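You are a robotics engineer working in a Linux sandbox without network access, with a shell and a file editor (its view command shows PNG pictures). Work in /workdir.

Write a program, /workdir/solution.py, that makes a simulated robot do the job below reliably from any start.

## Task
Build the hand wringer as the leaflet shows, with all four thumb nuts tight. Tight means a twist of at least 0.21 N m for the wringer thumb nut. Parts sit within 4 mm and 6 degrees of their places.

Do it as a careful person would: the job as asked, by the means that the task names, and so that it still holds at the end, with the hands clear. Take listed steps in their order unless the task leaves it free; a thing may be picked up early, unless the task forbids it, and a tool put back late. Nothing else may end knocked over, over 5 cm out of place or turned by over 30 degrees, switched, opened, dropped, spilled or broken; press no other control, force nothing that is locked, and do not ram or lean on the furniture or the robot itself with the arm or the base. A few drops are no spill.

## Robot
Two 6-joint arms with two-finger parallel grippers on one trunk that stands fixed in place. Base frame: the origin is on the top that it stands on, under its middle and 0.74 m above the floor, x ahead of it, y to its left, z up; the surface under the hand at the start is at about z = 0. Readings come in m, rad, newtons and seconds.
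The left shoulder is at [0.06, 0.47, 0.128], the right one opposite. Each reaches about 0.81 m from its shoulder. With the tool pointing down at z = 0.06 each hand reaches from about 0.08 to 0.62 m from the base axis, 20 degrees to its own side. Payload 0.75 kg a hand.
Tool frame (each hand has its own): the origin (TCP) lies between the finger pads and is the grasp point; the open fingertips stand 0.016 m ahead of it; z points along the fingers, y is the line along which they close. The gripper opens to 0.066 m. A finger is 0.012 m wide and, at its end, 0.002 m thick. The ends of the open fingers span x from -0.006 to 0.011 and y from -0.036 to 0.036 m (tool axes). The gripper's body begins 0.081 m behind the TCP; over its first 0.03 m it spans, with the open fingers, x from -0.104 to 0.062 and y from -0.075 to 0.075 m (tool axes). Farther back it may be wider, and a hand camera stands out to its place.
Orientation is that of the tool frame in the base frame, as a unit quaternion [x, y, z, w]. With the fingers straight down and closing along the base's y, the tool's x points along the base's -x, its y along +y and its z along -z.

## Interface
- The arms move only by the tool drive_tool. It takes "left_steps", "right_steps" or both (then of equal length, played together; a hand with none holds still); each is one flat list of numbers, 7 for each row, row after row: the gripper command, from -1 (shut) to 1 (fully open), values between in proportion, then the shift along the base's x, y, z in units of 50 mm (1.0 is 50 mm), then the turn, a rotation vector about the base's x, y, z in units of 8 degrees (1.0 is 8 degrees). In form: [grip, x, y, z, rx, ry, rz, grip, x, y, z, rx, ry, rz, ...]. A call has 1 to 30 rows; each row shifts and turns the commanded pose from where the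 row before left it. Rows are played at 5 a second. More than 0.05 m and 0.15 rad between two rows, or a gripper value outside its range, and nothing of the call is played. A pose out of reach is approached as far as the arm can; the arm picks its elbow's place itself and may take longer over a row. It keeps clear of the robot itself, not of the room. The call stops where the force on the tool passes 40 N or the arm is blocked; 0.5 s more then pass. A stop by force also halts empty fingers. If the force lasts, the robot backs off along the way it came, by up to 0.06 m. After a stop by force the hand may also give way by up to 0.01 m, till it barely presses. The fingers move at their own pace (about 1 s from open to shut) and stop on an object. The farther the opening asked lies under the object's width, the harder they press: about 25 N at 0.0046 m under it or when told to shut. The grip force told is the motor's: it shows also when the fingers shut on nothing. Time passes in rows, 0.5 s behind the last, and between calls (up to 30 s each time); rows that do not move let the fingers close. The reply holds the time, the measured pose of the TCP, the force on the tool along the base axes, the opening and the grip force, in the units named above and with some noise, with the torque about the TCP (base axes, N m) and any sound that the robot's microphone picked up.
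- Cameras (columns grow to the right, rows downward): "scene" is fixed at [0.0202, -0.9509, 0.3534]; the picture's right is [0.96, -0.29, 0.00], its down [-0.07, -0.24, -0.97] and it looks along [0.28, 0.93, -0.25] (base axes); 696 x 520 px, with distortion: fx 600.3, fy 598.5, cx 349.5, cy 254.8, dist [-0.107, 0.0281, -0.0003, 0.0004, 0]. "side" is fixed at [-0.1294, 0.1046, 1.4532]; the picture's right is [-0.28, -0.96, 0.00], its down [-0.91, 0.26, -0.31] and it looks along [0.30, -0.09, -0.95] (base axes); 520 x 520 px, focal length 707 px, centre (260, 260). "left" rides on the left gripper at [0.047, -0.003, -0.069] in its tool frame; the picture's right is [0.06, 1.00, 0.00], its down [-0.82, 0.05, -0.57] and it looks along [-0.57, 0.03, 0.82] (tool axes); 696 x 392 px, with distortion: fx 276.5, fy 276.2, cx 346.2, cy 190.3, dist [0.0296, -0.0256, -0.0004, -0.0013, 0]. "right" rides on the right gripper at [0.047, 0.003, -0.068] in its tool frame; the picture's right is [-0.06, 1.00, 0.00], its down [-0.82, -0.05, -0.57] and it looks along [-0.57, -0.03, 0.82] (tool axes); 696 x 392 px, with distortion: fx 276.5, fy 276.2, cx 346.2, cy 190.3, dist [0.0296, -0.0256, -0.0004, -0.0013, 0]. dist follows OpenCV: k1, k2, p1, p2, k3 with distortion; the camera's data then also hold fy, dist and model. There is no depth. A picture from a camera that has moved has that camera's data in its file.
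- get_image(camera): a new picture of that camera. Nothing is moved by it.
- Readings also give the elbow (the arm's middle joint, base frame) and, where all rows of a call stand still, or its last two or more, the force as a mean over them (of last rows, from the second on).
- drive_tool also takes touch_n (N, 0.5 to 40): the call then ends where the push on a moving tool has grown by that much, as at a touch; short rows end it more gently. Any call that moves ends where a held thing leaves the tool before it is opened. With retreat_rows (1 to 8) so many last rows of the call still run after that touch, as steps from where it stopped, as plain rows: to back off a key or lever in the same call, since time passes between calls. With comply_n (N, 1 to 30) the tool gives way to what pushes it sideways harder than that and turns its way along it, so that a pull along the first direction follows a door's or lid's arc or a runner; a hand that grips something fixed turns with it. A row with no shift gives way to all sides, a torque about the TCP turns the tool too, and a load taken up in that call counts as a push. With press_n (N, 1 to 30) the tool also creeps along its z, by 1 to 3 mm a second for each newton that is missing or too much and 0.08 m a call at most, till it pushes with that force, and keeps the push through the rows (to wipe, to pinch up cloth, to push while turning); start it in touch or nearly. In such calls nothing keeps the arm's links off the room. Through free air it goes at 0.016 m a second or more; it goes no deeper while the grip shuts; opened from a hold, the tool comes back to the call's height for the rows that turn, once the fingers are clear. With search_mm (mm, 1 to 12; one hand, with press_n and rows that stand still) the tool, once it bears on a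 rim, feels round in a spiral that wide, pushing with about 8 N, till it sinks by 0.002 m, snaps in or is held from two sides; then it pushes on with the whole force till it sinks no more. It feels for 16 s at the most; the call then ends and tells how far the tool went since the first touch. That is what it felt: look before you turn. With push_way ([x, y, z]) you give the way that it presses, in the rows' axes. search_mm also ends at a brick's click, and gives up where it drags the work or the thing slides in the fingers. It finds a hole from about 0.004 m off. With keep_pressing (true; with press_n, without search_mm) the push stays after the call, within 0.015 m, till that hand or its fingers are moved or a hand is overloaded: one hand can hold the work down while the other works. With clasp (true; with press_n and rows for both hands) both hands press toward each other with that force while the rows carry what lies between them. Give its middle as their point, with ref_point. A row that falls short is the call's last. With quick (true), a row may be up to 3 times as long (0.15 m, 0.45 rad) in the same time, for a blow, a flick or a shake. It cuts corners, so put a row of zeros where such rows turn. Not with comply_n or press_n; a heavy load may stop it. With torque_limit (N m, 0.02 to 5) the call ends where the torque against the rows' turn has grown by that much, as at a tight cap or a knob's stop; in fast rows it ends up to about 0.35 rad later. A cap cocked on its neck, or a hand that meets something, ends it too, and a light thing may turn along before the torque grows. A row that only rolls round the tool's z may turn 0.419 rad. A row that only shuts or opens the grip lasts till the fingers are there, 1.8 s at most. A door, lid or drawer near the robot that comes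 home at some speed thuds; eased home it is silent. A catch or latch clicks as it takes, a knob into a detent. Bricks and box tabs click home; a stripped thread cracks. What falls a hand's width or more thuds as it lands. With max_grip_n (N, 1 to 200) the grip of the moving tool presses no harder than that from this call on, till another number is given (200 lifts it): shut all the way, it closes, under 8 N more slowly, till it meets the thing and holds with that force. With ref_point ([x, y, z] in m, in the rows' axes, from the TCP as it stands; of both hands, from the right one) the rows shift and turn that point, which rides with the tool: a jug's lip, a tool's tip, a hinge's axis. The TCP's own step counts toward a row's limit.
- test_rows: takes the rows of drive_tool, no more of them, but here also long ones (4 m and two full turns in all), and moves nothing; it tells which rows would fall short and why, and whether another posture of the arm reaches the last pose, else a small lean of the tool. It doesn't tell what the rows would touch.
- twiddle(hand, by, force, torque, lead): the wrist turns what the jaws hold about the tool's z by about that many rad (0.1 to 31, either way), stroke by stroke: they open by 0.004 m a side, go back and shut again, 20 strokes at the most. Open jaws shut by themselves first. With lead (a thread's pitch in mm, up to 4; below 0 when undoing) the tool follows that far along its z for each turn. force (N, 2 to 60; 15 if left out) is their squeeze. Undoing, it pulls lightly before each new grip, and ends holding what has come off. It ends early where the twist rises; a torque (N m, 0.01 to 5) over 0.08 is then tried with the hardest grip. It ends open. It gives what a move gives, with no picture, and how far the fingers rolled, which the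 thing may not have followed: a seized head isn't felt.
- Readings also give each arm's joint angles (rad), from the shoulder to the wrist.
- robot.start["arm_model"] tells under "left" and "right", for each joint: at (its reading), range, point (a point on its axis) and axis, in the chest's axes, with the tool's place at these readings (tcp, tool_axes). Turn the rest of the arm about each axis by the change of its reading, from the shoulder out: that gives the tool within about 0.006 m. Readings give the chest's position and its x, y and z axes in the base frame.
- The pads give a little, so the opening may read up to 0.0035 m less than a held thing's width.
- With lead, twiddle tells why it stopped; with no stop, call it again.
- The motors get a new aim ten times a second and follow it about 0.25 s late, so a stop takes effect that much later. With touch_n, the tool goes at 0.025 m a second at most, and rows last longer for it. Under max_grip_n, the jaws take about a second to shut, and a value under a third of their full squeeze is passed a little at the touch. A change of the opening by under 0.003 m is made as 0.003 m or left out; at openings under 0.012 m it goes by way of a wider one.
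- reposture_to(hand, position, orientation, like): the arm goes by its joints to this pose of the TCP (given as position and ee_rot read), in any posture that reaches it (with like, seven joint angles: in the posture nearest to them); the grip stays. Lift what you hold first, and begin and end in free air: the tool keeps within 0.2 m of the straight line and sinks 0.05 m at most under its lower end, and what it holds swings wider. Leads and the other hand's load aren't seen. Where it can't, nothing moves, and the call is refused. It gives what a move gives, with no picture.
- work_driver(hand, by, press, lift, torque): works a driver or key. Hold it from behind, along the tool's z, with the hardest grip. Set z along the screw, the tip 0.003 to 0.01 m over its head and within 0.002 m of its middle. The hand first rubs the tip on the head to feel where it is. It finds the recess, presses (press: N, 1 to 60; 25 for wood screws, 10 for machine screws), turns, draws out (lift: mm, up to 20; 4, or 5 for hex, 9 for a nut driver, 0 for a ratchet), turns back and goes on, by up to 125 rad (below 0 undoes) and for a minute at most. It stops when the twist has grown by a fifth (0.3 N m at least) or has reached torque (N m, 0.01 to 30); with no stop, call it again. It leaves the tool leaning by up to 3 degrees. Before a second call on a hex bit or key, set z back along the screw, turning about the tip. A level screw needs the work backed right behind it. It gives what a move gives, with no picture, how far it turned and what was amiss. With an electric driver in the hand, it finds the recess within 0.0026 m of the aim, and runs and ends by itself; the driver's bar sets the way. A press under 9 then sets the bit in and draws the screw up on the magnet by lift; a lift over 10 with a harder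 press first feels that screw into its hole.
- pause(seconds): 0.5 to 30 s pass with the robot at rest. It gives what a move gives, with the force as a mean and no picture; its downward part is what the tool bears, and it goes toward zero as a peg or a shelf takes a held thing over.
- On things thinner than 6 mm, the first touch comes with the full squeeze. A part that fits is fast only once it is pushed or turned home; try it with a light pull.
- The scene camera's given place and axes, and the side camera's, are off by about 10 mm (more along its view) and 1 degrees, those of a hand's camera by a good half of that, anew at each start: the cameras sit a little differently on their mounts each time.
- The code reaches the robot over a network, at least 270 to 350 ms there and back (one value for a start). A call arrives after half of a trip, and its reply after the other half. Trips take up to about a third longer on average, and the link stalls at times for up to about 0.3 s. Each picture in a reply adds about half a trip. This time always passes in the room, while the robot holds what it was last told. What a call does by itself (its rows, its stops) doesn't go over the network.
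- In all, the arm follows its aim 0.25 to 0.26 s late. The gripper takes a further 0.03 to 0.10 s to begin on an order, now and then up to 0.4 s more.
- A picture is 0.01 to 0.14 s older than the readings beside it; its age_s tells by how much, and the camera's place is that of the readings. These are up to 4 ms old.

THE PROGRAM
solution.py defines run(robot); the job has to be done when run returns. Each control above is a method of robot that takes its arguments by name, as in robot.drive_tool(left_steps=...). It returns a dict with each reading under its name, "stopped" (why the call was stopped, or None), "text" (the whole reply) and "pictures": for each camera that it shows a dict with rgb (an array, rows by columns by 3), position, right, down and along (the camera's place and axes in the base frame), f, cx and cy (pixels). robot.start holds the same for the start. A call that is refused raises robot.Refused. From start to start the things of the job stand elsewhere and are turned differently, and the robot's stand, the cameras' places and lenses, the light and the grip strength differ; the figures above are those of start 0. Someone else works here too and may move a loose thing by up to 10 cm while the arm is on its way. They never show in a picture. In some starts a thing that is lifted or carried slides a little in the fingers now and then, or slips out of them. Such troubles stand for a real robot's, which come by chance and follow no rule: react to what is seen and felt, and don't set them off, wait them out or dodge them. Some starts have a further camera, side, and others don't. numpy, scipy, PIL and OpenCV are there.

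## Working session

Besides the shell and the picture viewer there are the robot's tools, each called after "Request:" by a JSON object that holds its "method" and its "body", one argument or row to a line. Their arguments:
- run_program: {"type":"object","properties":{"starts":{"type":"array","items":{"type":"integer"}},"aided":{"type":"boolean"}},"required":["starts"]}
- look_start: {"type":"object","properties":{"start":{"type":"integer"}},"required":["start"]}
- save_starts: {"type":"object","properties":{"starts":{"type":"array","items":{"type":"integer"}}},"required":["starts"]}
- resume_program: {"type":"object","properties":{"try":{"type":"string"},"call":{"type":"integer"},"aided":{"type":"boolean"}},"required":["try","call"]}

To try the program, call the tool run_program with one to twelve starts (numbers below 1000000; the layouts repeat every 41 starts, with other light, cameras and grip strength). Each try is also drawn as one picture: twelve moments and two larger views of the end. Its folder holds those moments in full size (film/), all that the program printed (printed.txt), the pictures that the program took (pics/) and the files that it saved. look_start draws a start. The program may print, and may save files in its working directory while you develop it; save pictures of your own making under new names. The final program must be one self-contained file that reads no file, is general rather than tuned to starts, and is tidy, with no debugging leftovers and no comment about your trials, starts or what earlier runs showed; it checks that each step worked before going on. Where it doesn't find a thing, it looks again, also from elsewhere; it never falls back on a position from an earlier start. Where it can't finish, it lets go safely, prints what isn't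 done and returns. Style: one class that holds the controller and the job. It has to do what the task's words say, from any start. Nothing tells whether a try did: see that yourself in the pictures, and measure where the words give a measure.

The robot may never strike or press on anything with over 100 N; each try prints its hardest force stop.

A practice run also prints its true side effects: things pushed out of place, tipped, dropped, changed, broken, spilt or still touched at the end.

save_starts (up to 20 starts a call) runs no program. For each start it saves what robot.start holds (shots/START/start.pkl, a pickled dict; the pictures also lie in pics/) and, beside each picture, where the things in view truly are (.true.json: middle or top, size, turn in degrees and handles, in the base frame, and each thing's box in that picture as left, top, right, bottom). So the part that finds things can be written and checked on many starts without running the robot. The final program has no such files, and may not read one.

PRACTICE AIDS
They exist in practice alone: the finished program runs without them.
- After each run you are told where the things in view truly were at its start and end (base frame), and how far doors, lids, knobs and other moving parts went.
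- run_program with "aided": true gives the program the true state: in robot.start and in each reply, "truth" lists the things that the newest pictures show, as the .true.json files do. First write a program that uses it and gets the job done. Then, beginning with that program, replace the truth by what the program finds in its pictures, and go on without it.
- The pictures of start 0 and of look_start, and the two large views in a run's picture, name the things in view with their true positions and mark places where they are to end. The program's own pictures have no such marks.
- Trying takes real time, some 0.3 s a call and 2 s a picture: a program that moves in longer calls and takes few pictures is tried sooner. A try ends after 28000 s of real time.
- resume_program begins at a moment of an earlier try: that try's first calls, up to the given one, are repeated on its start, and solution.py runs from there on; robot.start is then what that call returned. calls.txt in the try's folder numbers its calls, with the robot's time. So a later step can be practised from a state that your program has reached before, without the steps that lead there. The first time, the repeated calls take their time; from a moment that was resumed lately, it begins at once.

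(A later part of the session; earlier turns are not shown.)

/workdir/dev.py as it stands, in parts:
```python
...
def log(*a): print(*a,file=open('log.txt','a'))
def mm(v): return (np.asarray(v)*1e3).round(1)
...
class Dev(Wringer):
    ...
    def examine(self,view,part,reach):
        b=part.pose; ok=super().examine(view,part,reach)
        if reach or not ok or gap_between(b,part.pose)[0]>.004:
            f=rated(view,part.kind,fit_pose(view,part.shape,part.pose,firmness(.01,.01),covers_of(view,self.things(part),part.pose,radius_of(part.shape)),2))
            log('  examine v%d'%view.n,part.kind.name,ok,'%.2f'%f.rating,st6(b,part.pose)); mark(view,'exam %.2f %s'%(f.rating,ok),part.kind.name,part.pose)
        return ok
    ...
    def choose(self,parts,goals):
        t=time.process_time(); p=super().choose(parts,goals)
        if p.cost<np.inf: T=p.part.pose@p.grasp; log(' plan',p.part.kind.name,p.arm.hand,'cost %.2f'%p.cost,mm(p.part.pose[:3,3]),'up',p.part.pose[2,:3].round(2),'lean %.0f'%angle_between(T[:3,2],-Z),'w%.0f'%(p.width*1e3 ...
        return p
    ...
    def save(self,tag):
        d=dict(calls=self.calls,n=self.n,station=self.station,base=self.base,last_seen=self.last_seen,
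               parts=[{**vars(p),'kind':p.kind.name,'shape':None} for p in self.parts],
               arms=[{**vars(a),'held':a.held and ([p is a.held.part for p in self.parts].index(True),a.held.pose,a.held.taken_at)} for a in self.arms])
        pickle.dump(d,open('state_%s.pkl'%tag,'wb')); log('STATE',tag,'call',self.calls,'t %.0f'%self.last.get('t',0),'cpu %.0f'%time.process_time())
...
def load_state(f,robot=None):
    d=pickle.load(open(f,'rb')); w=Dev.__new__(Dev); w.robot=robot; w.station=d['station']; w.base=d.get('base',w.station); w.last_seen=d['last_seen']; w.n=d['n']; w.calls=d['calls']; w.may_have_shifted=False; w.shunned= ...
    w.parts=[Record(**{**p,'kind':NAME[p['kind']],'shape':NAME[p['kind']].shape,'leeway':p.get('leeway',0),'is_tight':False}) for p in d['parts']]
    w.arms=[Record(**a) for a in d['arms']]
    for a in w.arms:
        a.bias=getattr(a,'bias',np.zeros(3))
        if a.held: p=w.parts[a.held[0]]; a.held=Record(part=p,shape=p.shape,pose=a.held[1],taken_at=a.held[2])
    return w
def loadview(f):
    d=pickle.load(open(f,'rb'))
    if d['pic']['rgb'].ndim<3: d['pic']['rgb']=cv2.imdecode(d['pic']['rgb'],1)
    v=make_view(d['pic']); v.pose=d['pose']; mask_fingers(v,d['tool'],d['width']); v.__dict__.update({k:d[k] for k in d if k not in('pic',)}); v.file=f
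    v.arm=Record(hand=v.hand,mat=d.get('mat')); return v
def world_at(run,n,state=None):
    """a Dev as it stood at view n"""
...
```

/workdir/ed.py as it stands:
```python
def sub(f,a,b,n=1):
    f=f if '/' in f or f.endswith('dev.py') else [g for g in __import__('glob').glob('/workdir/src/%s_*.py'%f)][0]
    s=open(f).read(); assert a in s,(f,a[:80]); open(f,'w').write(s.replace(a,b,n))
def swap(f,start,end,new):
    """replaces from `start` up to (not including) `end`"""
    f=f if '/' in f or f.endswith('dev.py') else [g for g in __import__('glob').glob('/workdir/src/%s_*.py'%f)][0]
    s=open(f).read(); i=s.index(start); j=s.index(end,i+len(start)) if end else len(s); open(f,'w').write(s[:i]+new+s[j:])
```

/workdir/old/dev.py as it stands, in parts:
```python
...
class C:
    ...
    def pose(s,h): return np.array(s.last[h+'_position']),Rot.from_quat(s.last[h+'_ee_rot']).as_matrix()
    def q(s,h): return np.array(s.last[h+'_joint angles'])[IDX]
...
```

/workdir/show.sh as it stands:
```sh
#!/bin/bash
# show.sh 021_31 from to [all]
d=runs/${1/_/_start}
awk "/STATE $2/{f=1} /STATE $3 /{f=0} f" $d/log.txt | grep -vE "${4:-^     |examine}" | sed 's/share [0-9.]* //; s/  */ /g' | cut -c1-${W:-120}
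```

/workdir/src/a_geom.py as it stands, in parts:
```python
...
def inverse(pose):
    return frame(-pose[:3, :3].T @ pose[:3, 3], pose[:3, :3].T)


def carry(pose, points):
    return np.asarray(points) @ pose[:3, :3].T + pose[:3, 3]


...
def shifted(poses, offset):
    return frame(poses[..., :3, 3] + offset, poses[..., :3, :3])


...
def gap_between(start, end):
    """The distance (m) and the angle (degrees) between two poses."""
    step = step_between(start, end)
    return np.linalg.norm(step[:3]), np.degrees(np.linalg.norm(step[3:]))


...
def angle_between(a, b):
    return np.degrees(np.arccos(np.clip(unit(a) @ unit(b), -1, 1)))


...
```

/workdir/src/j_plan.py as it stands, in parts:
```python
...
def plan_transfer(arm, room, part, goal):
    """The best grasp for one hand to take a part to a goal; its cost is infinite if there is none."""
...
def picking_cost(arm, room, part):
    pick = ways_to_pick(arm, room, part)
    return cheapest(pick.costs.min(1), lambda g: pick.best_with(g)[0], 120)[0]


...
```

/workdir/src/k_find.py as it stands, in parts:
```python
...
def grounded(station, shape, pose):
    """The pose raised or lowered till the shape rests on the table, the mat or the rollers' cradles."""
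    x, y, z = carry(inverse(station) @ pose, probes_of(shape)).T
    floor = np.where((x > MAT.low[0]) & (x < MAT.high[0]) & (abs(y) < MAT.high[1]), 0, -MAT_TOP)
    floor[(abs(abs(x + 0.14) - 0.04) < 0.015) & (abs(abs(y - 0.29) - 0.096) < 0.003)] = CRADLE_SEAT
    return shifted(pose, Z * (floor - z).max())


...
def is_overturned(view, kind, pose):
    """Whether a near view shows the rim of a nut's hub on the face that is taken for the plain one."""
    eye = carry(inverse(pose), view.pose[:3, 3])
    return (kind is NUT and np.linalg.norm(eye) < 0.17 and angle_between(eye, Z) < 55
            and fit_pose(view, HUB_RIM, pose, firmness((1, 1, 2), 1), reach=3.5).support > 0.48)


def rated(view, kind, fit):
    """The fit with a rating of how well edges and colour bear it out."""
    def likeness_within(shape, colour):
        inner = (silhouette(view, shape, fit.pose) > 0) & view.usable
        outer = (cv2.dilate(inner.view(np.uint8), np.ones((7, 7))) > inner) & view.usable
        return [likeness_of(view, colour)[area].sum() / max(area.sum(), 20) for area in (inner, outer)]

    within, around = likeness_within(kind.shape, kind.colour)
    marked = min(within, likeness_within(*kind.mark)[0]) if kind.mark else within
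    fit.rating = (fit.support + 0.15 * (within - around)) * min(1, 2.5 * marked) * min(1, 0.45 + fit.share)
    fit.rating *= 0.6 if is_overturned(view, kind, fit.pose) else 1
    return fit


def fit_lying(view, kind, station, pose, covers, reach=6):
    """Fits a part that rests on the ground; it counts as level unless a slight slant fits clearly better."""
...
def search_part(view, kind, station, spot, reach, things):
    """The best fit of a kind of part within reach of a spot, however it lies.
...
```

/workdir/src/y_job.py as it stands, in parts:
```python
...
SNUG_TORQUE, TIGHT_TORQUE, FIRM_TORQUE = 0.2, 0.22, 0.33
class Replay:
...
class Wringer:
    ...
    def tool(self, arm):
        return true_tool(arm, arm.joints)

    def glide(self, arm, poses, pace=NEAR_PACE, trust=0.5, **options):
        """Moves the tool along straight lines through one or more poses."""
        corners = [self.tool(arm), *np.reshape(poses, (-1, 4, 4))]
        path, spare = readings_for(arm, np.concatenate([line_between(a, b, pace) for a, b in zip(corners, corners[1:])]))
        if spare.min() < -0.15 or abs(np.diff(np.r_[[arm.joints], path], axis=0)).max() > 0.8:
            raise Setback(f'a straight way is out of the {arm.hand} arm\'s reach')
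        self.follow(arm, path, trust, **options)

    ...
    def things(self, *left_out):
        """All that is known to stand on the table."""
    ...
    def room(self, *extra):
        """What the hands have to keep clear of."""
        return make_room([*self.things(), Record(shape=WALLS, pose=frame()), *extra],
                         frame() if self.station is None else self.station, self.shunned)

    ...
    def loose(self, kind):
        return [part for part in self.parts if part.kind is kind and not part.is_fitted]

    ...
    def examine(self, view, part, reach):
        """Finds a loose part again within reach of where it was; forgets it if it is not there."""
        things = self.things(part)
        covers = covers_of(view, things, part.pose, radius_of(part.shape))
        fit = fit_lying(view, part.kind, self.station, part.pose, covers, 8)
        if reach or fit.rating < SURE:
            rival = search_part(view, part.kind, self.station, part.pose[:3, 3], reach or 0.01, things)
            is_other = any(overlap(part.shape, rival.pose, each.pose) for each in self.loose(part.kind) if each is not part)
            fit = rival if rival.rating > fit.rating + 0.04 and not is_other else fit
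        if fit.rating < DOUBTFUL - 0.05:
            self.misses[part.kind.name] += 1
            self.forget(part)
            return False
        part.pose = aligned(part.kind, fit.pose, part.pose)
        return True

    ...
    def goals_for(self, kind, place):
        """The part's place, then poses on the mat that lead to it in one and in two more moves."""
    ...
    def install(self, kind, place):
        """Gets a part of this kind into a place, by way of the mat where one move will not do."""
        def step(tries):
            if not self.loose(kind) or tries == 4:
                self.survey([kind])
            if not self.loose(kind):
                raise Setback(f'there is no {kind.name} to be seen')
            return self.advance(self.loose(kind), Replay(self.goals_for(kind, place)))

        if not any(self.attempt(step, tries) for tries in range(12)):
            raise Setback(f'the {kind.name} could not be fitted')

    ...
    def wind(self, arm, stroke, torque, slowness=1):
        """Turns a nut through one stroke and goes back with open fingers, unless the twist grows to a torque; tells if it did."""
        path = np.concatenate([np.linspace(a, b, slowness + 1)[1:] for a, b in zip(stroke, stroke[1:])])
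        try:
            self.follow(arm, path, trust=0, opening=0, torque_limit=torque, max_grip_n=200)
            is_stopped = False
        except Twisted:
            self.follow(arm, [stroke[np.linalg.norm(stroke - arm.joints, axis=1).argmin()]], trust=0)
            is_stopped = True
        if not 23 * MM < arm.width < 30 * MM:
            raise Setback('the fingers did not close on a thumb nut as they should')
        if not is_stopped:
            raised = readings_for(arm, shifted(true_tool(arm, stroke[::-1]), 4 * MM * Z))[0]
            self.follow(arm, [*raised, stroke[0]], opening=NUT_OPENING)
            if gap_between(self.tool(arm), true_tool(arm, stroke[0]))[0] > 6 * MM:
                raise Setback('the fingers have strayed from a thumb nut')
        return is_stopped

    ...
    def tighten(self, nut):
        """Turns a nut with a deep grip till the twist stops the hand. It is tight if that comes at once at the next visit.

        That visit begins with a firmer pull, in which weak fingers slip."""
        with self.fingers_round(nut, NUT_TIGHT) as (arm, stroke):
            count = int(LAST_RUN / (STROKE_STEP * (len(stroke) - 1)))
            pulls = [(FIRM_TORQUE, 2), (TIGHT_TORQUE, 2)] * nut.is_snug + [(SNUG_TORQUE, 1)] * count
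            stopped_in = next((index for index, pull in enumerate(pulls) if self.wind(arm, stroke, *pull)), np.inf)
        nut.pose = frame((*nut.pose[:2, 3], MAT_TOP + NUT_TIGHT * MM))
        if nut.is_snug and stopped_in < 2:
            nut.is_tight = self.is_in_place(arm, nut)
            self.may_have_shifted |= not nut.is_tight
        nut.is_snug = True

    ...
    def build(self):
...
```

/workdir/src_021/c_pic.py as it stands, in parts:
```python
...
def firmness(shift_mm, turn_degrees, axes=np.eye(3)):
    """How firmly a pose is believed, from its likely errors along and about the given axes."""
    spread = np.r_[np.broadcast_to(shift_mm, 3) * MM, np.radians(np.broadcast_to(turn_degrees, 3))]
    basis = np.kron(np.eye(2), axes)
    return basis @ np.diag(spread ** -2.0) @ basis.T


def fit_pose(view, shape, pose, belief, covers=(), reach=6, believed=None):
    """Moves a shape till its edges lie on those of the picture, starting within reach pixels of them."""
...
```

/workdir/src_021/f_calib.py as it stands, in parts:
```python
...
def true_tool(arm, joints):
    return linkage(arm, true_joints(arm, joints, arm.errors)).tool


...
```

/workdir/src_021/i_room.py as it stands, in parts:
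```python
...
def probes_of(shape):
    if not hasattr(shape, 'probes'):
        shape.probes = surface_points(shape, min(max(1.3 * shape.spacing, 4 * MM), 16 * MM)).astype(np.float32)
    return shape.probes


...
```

```bash
cd /workdir; for f in runs/021_start*/log.txt; do echo "${f:9:8}: $(grep -E 'WIND.*lim 0.(33|22)|!! .*torque grew' $f | awk '/!!/{match($0,/row [0-9]+/); r=substr($0,RSTART+4,RLENGTH-4)} /WIND/{printf "%s/%s:%s ", $2,substr($4,3),($5=="True"? "r" r "a" $7 $8:"slip")}')"; done | grep lim -v | grep /; grep -il "nut" runs/021_start18/*.txt; grep -i "nut" runs/021_start18/printed.txt | head
```

```text
start18/: n7/33:r4a8f33 n13/33:r5a8f33 n13/33:r5a14f33 n8/33:r11a37f33 
start19/: n7/33:slip n7/22:r4a7f23 n7/33:slip n7/22:r4a7f23 n13/33:r23a77f23 n13/33:slip n13/22:r6a15f23 
start2/l: 
start21/: n13/33:r20a69f24 n13/33:r26a92f24 n7/33:slip n7/22:r5a14f24 n13/33:r9a23f24 
start31/: 
start32/: n13/33:slip n13/22:r5a7f20 n8/33:slip n8/22:r10a30f21 n8/33:r6a15f21 n13/33:slip n13/22:r9a23f21 
start33/: n8/33:slip n13/33:slip n13/22:r4a-0f24 n8/33:slip n8/33:slip n8/22:r10a30f24 n8/33:slip n8/22:r7a22f24 
start34/: n7/33:r7a16f32 n8/33:r11a37f32 n13/33:r4a7f32 n13/33:r11a31f32 
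start36/: 
start37/: n13/33:r8a23f33 n7/33:r4a8f32 n13/33:r10a30f34 n15/33:r8a22f33 
start38/: 
start39/: n13/33:slip n13/22:slip n8/33:r10a30f33 n8/33:r3a-1f33 n13/33:r5a8f33 n13/33:r5a8f34 
runs/021_start18/log.txt
runs/021_start18/printed.txt
The wringer is built and its four thumb nuts are tight.
```

```bash
cd /workdir; cat > e2.py <<'E'
from ed import *
sub('k','''    """The pose raised or lowered till the shape rests on the table, the mat or the rollers' cradles."""
    x, y, z = carry(inverse(station) @ pose, probes_of(shape)).T
    floor = np.where((x > MAT.low[0]) & (x < MAT.high[0]) & (abs(y) < MAT.high[1]), 0, -MAT_TOP)
''','''    """The pose raised or lowered till the shape rests on the table, the mat (not on its very edge) or the rollers' cradles."""
    x, y, z = carry(inverse(station) @ pose, probes_of(shape)).T
    floor = np.where(np.min([x - MAT.low[0], MAT.high[0] - x, MAT.high[1] - abs(y)], axis=0) > 3.5 * MM, 0, -MAT_TOP)
''')
sub('y',"for tries in range(12)):","for tries in range(16)):")
sub('y',"if not self.loose(kind) or tries == 4:","if not self.loose(kind) or tries % 5 == 4:")
sub('y','''        path = np.concatenate([np.linspace(a, b, slowness + 1)[1:] for a, b in zip(stroke, stroke[1:])])
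        try:''','''        path = np.concatenate([np.linspace(a, b, slowness + 1)[1:] for a, b in zip(stroke, stroke[1:])])
        start = true_tool(arm, stroke[0])
        if (start - self.tool(arm))[2, 3] > 1.5 * MM:
            self.glide(arm, start, trust=0)
        try:''')
sub('y',"if gap_between(self.tool(arm), true_tool(arm, stroke[0]))[0] > 6 * MM:","if gap_between(self.tool(arm), start)[0] > 6 * MM:")
sub('y','''            pulls = [(FIRM_TORQUE, 2), (TIGHT_TORQUE, 2)] * nut.is_snug + [(SNUG_TORQUE, 1)] * count
            stopped_in = next((index for index, pull in enumerate(pulls) if self.wind(arm, stroke, *pull)), np.inf)
''','''            pulls = [(stroke[:8], FIRM_TORQUE, 2), (stroke[:8], TIGHT_TORQUE, 2)] * nut.is_snug + [(stroke, SNUG_TORQUE)] * count
            stopped_in = next((index for index, pull in enumerate(pulls) if self.wind(arm, *pull)), np.inf)
''')
E
python e2.py; cat src/i_room.py | sed -n 1,102p; cat /tmp/sol_dev.py; grep -n "tries == 4\|tries %" src/y_job.py
```

```text
# ---------------------------------------------------------------- keeping clear of things

AMPLE = 15 * MM


def probes_of(shape):
    if not hasattr(shape, 'probes'):
        shape.probes = surface_points(shape, min(max(1.3 * shape.spacing, 4 * MM), 16 * MM)).astype(np.float32)
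    return shape.probes


def make_room(things, station, shunned=()):
    """What a hand must not touch: points on all the things, and the table with its mat; and tool poses better avoided."""
    points = [carry(each.pose, probes_of(each.shape)) for each in things]
    return Record(points=np.concatenate(points).astype(np.float32), from_base=inverse(station), shunned=shunned)


def hand_bodies(width, held=None):
    """The solids that ride on a tool, with their poses on it."""
    fingers = fingers_at(int(round(width / MM)))
    return [Record(shape=fingers, pose=frame()), Record(shape=PALM, pose=frame())] + ([held] if held else [])


def placed_on(tool, bodies):
    return [Record(shape=body.shape, pose=tool @ body.pose) for body in bodies]


def arm_bodies(arm, joints):
    """The forearm, the hand and what it holds, where they are at these joint angles."""
    links = linkage(arm, true_joints(arm, joints, arm.errors))
    forearm = Record(shape=FOREARM, pose=frame(links.wrist, swing(Z, links.wrist - links.elbow)))
    return [forearm] + placed_on(links.tool, hand_bodies(arm.width, arm.held))


def height_over_ground(room, points):
    return np.minimum(points[..., 2], distance_to(MAT, carry(room.from_base, points)))


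def clearance(room, bodies, tool):
    """The smallest gap, up to an ample one, between the room and the bodies at this pose of the tool."""
    least = AMPLE
    for body in bodies:
        pose, shape = tool @ body.pose, body.shape
        points = carry(inverse(pose).astype(np.float32), room.points)
        for axis in (2, 0, 1):
            points = points[abs(2 * points[:, axis] - shape.low[axis] - shape.high[axis])
                            < shape.high[axis] - shape.low[axis] + 2 * least]
        if len(points):
            least = min(least, distance_to(shape, points).min())
        least = min(least, height_over_ground(room, carry(pose, shape.corners)).min())
    return least


def line_between(start, end, spacing):
    """Poses along a straight way, the start left out; a turn counts as its arc at 0.15 m."""
    step = step_between(start, end)
    count = max(1, int(np.ceil(max(np.linalg.norm(step[:3]), 0.15 * np.linalg.norm(step[3:])) / spacing)))
    return np.array([nudged(start, step * (k + 1) / count) for k in range(count)])


def joint_line(arm, start, end, spacing):
    """Joint angles along a straight way in joint space, the start left out, with about this spacing of the tool."""
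    tools = linkage(arm, np.linspace(start, end, 9)).tool
    steps = step_between(tools[:-1], tools[1:])
    longest = max(np.linalg.norm(steps[:, :3], axis=1).max(), 0.25 * np.linalg.norm(steps[:, 3:], axis=1).max())
    return np.linspace(start, end, max(1, int(np.ceil(8 * longest / spacing))) + 1)[1:]


def find_route(room, arm, bodies, start, goal, margin):
    """Corners in joint space of a free way to the goal, lifting the hand as little as needed; None if there is none."""
    ends = true_tool(arm, np.array([start, goal]))
    gaps = np.array([clearance(room, bodies, each) for each in ends])

    @cache
    def is_free(a, b):
        for tool in true_tool(arm, joint_line(arm, np.array(a), np.array(b), 14 * MM)):
            away = np.linalg.norm(ends[:, :3, 3] - tool[:3, 3], axis=1)
            if clearance(room, bodies, tool) < min(margin, *(gaps + 0.2 * np.maximum(away - 0.03, 0))) - 1.5 * MM:
                return False
        return True

    def lifted(joints, by):
        return np.clip(joints + by * np.array([0, -1, 0, 0, 1, 0]), arm.limits[:, 0] + 0.1, arm.limits[:, 1] - 0.1)

    def ways_out(joints, tool):
        straight = readings_for(arm, np.array([shifted(tool, 0.04 * Z), backed_off(tool, 0.05), shifted(tool, 0.09 * Z)]))[0]
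        straight = [each for each in straight if abs(each - joints).max() < 0.8]
        return [joints, lifted(joints, 0.12), *straight, *(lifted(joints, by) for by in (0.25, 0.42, 0.6))]

    pairs = product(enumerate(ways_out(start, ends[0])), enumerate(ways_out(goal, ends[1])))
    detours = [(a[1], b[1]) for a, b in sorted(pairs, key=lambda pair: pair[0][0] + pair[1][0])]
    scatter = np.random.default_rng(0).normal(0, (0.15, 0.1, 0.15, 0.1, 0.1, 0.1), (40, 2, 6))
    detours += [(lifted(start + a, 0.3), lifted(goal + b, 0.3)) for a, b in scatter]
    for first, second in detours:
        corners = [tuple(each) for each in (start, first, second, goal)]
        between = [each for each in corners[1:3] if each not in corners[::3]]
        if all(joints_for(arm, linkage(arm, each).tool)[1] > -0.05 for each in between):
            if all(corners[k] == corners[k + 1] or is_free(corners[k], corners[k + 1]) for k in (0, 2, 1)):
                return [np.array(b) for a, b in zip(corners, corners[1:]) if a != b]
    return None


import sys; sys.path.insert(0,'/workdir')
from dev import *
def run(robot):
    try:
        w=Dev(robot); w.until=3600
        w.build(); w.save('end')
    except Exception: log(traceback.format_exc())
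689:            if not self.loose(kind) or tries % 5 == 4:
```

```bash
cd /workdir; cat > /tmp/sol_asm.py <<'E'
import sys; sys.path.insert(0,'/workdir')
from dev import *
def run(robot):
    try:
        w=Dev(robot); w.until=3600; w.limit=9
        w.tighten_nuts=lambda: w.save('nuts')
        w.build(); w.save('end')
    except Exception: log(traceback.format_exc())
E
cp /tmp/sol_asm.py solution.py; python - <<'E'
from dev import *
w=load_state('runs/021_start36/state_rubber1.pkl')
import time
for place in BUFFER.places[1:]:
    t=time.time(); p=w.choose(w.loose(BUFFER),Replay(w.goals_for(BUFFER,place))); print(p.cost,p.arm.hand,mm(p.part.pose[:3,3]),time.time()-t)
v=loadview('runs/021_start2/view183.pkl'); w,A,v=world_at('021_2',183)
p=w.loose(NUT)[0]; print(w.examine(v,p,0.02),p.pose[2,:3],mm(p.pose[:3,3]))
E
```

```text
3.5899129663941207 left [173.8 -35.6   8.7] 0.11493682861328125
1.0257003958519182 right [ 415.9 -198.8   18.7] 1.0778822898864746
0.7406973229818457 right [ 415.9 -198.8   18.7] 1.058467149734497
True [ 0. -0.  1.] [348.3 -89.1  16.7]
```

```bash
cd /workdir; python - <<'E'
from dev import *
w,A,v=world_at('021_2',183)
p=w.loose(NUT)[0]
f=fit_lying(v,NUT,w.station,p.pose,[],8); print(f.rating,f.support,np.linalg.norm(carry(inverse(f.pose),v.pose[:3,3])),is_overturned(v,NUT,f.pose),fit_pose(v,HUB_RIM,f.pose,firmness((1,1,2),1),reach=3.5).support)
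g=fit_lying(v,NUT,w.station,grounded(w.station,NUT.shape,f.pose@NUT_OVERTURNED),[],8); print(g.rating,g.support,g.pose[2])
r=search_part(v,NUT,w.station,p.pose[:3,3],0.02,w.things(p)); print(r.rating,r.pose[2])
E
```

```text
0.5022428632712342 0.7258320169412398 0.1394930645566416 True 0.6269193526401653
0.7302030959575365 0.6353526890080543 [ 0.    -0.    -1.     0.017]
0.5050832657224772 [ 0.    -0.     1.     0.017]
```

```bash
cd /workdir; python - <<'E'
from ed import *
sub('k','''    fit.rating *= 0.6 if is_overturned(view, kind, fit.pose) else 1
''','')
sub('y','''        if fit.rating < DOUBTFUL - 0.05:
''','''        if is_overturned(view, part.kind, fit.pose):
            fit = fit_lying(view, NUT, self.station, grounded(self.station, NUT.shape, fit.pose @ NUT_OVERTURNED), covers)
        if fit.rating < DOUBTFUL - 0.05:
''')
E
python - <<'E'
from dev import *
w,A,v=world_at('021_2',183)
p=w.loose(NUT)[0]; print(w.examine(v,p,0.02),p.pose[2,:3],mm(p.pose[:3,3])); print(w.examine(v,p,0.02),p.pose[2,:3],mm(p.pose[:3,3]))
import time
t=time.time(); G=Replay(w.goals_for(NUT,NUT.places[3])); q=w.choose([p],G); print(q.cost,q.arm.hand,angle_between((p.pose@q.grasp)[:3,2],-Z),time.time()-t,len(G.seen))
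E
rm -f log.txt fits.pkl
```

```text
True [-0.  0. -1.] [348.5 -88.8  17.4]
True [-0.  0. -1.] [348.5 -88.9  17.4]Traceback (most recent call last):
  File "<stdin>", line 5, in <module>
AttributeError: 'types.SimpleNamespace' object has no attribute 'arm'
```

```bash
cd /workdir; python - <<'E'
from dev import *
w,A,v=world_at('021_2',183)
p=w.loose(NUT)[0]; w.examine(v,p,0.02)
G=Replay(w.goals_for(NUT,w.base[:0] if 0 else NUT.places[3]))
for g in G:
    ups=g.poses[:,2,2].round(); print(len(g.poses),{u:(int((ups==u).sum()),np.round(np.min(np.broadcast_to(g.costs,len(ups))[ups==u]),2)) for u in set(ups)},[round(plan_transfer(a,w.room(),p,g).cost,2) for a in w.arms])
print(w.picking_cost(p),[ (q.kind.name,mm(q.pose[:3,3])) for q in w.parts if not q.is_fitted], mm(w.base[:3,3]))
p.pose=shifted(p.pose,(-0.08,-0.08,0))
for g in G: print([round(plan_transfer(a,w.room(),p,g).cost,2) for a in w.arms])
E
rm -f log.txt fits.pkl; ./show.sh 018_5 thumb2 thumb3 '^     ' | head -30
```

```text
24 {np.float64(1.0): (24, np.float64(0.0))} [inf, inf]
1464 {np.float64(0.0): (1344, np.float64(2.26)), np.float64(1.0): (120, np.float64(0.42))} [inf, inf]
1560 {np.float64(0.0): (1440, np.float64(2.56)), np.float64(1.0): (120, np.float64(0.69))} [inf, inf]
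1560 {np.float64(0.0): (1440, np.float64(2.86)), np.float64(1.0): (120, np.float64(0.97))} [inf, inf]
0.6213570299460319 [('thumb nut', array([348.5, -88.8,  17.4]))] [431.7  50.2   9. ]
[inf, inf]
[inf, inf]
[inf, inf]
[inf, inf]
STATE thumb2 call 442 t 1041 cpu 105
 plan thumb nut right cost 0.79 [ 266.4 -332. 16.5] up [ 0. -0. 1.] lean 15 w28 cpu 1.4
 examine v123 thumb nut True 0.99 [-0. 0.3 0.4] [ 4.2 -5.7 0. ]
 grip v124r 0.70 [ 1.1 -0.1 -0.7] [0.3 5.5 0.1] T[ 0.2 1.7 -1.4] t0
 !! #450 stopped in row 9 (right hand): the held thing left the tool; the commanded pose is now the measured one []
 SETBACK the right arm was stopped: stopped in row 9 (right hand): the held thing left the tool; the commanded pose is n
NOTE base [0.0.0.][0.0.0.]
 found thumb nut [ 356.1 -283. 19. ] up [0.38 0.1 0.92]
 plan thumb nut right cost 0.72 [ 356.1 -283. 19. ] up [0.38 0.1 0.92] lean 8 w28 cpu 0.9
 examine v130 thumb nut True 0.76 [ 1.3 0.7 -0.5] [ 15.9 -37.6 -0.5]
 SETBACK the thumb nut lies otherwise than it seemed
 plan thumb nut right cost 0.56 [ 357.4 -282.3 18.5] up [-0.29 -0.1 0.95] lean 5 w28 cpu 1.0
 examine v131 thumb nut True 0.86 [-0.3 -0.1 -1.8] [ 69.4 -146.5 0. ]
 SETBACK the thumb nut lies otherwise than it seemed
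 plan thumb nut right cost 0.82 [ 352.2 -178.3 16.5] up [ 0. -0. 1.] lean 15 w28 cpu 0.9
 examine v132 thumb nut True 0.95 [ 0.2 -0.2 0.8] [ 2.5 -1.6 0. ]
 grip v133r 0.76 [-0.2 -0.2 -0.3] [-0.2 -0.3 -0. ] T[-0.2 1.1 -0.7] t3
 grip v134r 0.68 [-0.2 0.1 0. ] [ 0.1 -0.1 0. ] T[-1.2 1.3 -0.2] t0
 aim v134 [0.7 0.1 0.8] [ 0.1 -0.1 0. ] lean 15 off [-14.8 1.5 0.3]
 entry [-0.5 0.5 -0.3] [-0. -0.1 0.4]
 grip v135r 0.75 [-0.1 -0.1 0.2] [ 0.4 -0. 0.1] T[-1. 1.1 0.6] t0
 entered True [-0.7 0.6 0.6] [0.2 0.1 0.4] calls 2
 grip v136r 0.72 [-0.1 -0. 0.1] [ 0.4 -0.1 0.1] T[-1.4 1.1 0.5] t1
 lowered True [-0.3 -0.4 0.7] [ 0.2 -0.1 -0. ]
 inplace v137 True 0.77 [ 0.1 0. -0.5] [-0.1 -0.1 0. ] T[-1. 1.8 0. ] t0
```

```bash
cd /workdir && ls && wc -l src/*.py && cat build.sh && cat /tmp/sol_asm.py && cat /tmp/sol_dev.py
```

```text
__pycache__
b1.py
b2.py
b3.py
bench.pkl
bench.py
build.sh
cache
crop.py
dev.py
e1.py
e2.py
ed.py
hb.py
hb2.py
hb3.py
hn.py
kin.py
lg.py
lt.py
lx.py
mkbench.py
models.py
nutx.py
old
p1.py
pics
runs
sheet.py
shots
show.sh
solution.py
src
src_015
src_017
src_018
src_020
src_021
st1.py
start0
t10.py
t11.py
t12.py
t13.py
t14.py
t20.py
t21.py
t22.py
t9.py
tile.py
tmp_a.py
tr.py
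truth.py
u1.py
u10.py
u11.py
u12.py
u13.py
u2.py
u3.py
u4.py
u5.py
u6.py
u7.py
u8.py
u9.py
v
v1.py
v2.py
vis.py
w1.py
w10.py
w2.py
w3.py
w4.py
w5.py
w6.py
w7.py
w8.py
w9.py
zoom.py
    92 src/a_geom.py
   147 src/b_shape.py
   167 src/c_pic.py
    70 src/d_arm.py
    42 src/e_fingers.py
    69 src/f_calib.py
    62 src/g_search.py
   152 src/h_parts.py
   102 src/i_room.py
   200 src/j_plan.py
   233 src/k_find.py
   846 src/y_job.py
  2182 total
#!/bin/bash
cd /workdir && cat src/[a-y]_*.py > ${1:-solution.py}
import sys; sys.path.insert(0,'/workdir')
from dev import *
def run(robot):
    try:
        w=Dev(robot); w.until=3600; w.limit=9
        w.tighten_nuts=lambda: w.save('nuts')
        w.build(); w.save('end')
    except Exception: log(traceback.format_exc())
import sys; sys.path.insert(0,'/workdir')
from dev import *
def run(robot):
    try:
        w=Dev(robot); w.until=3600
        w.build(); w.save('end')
    except Exception: log(traceback.format_exc())
```

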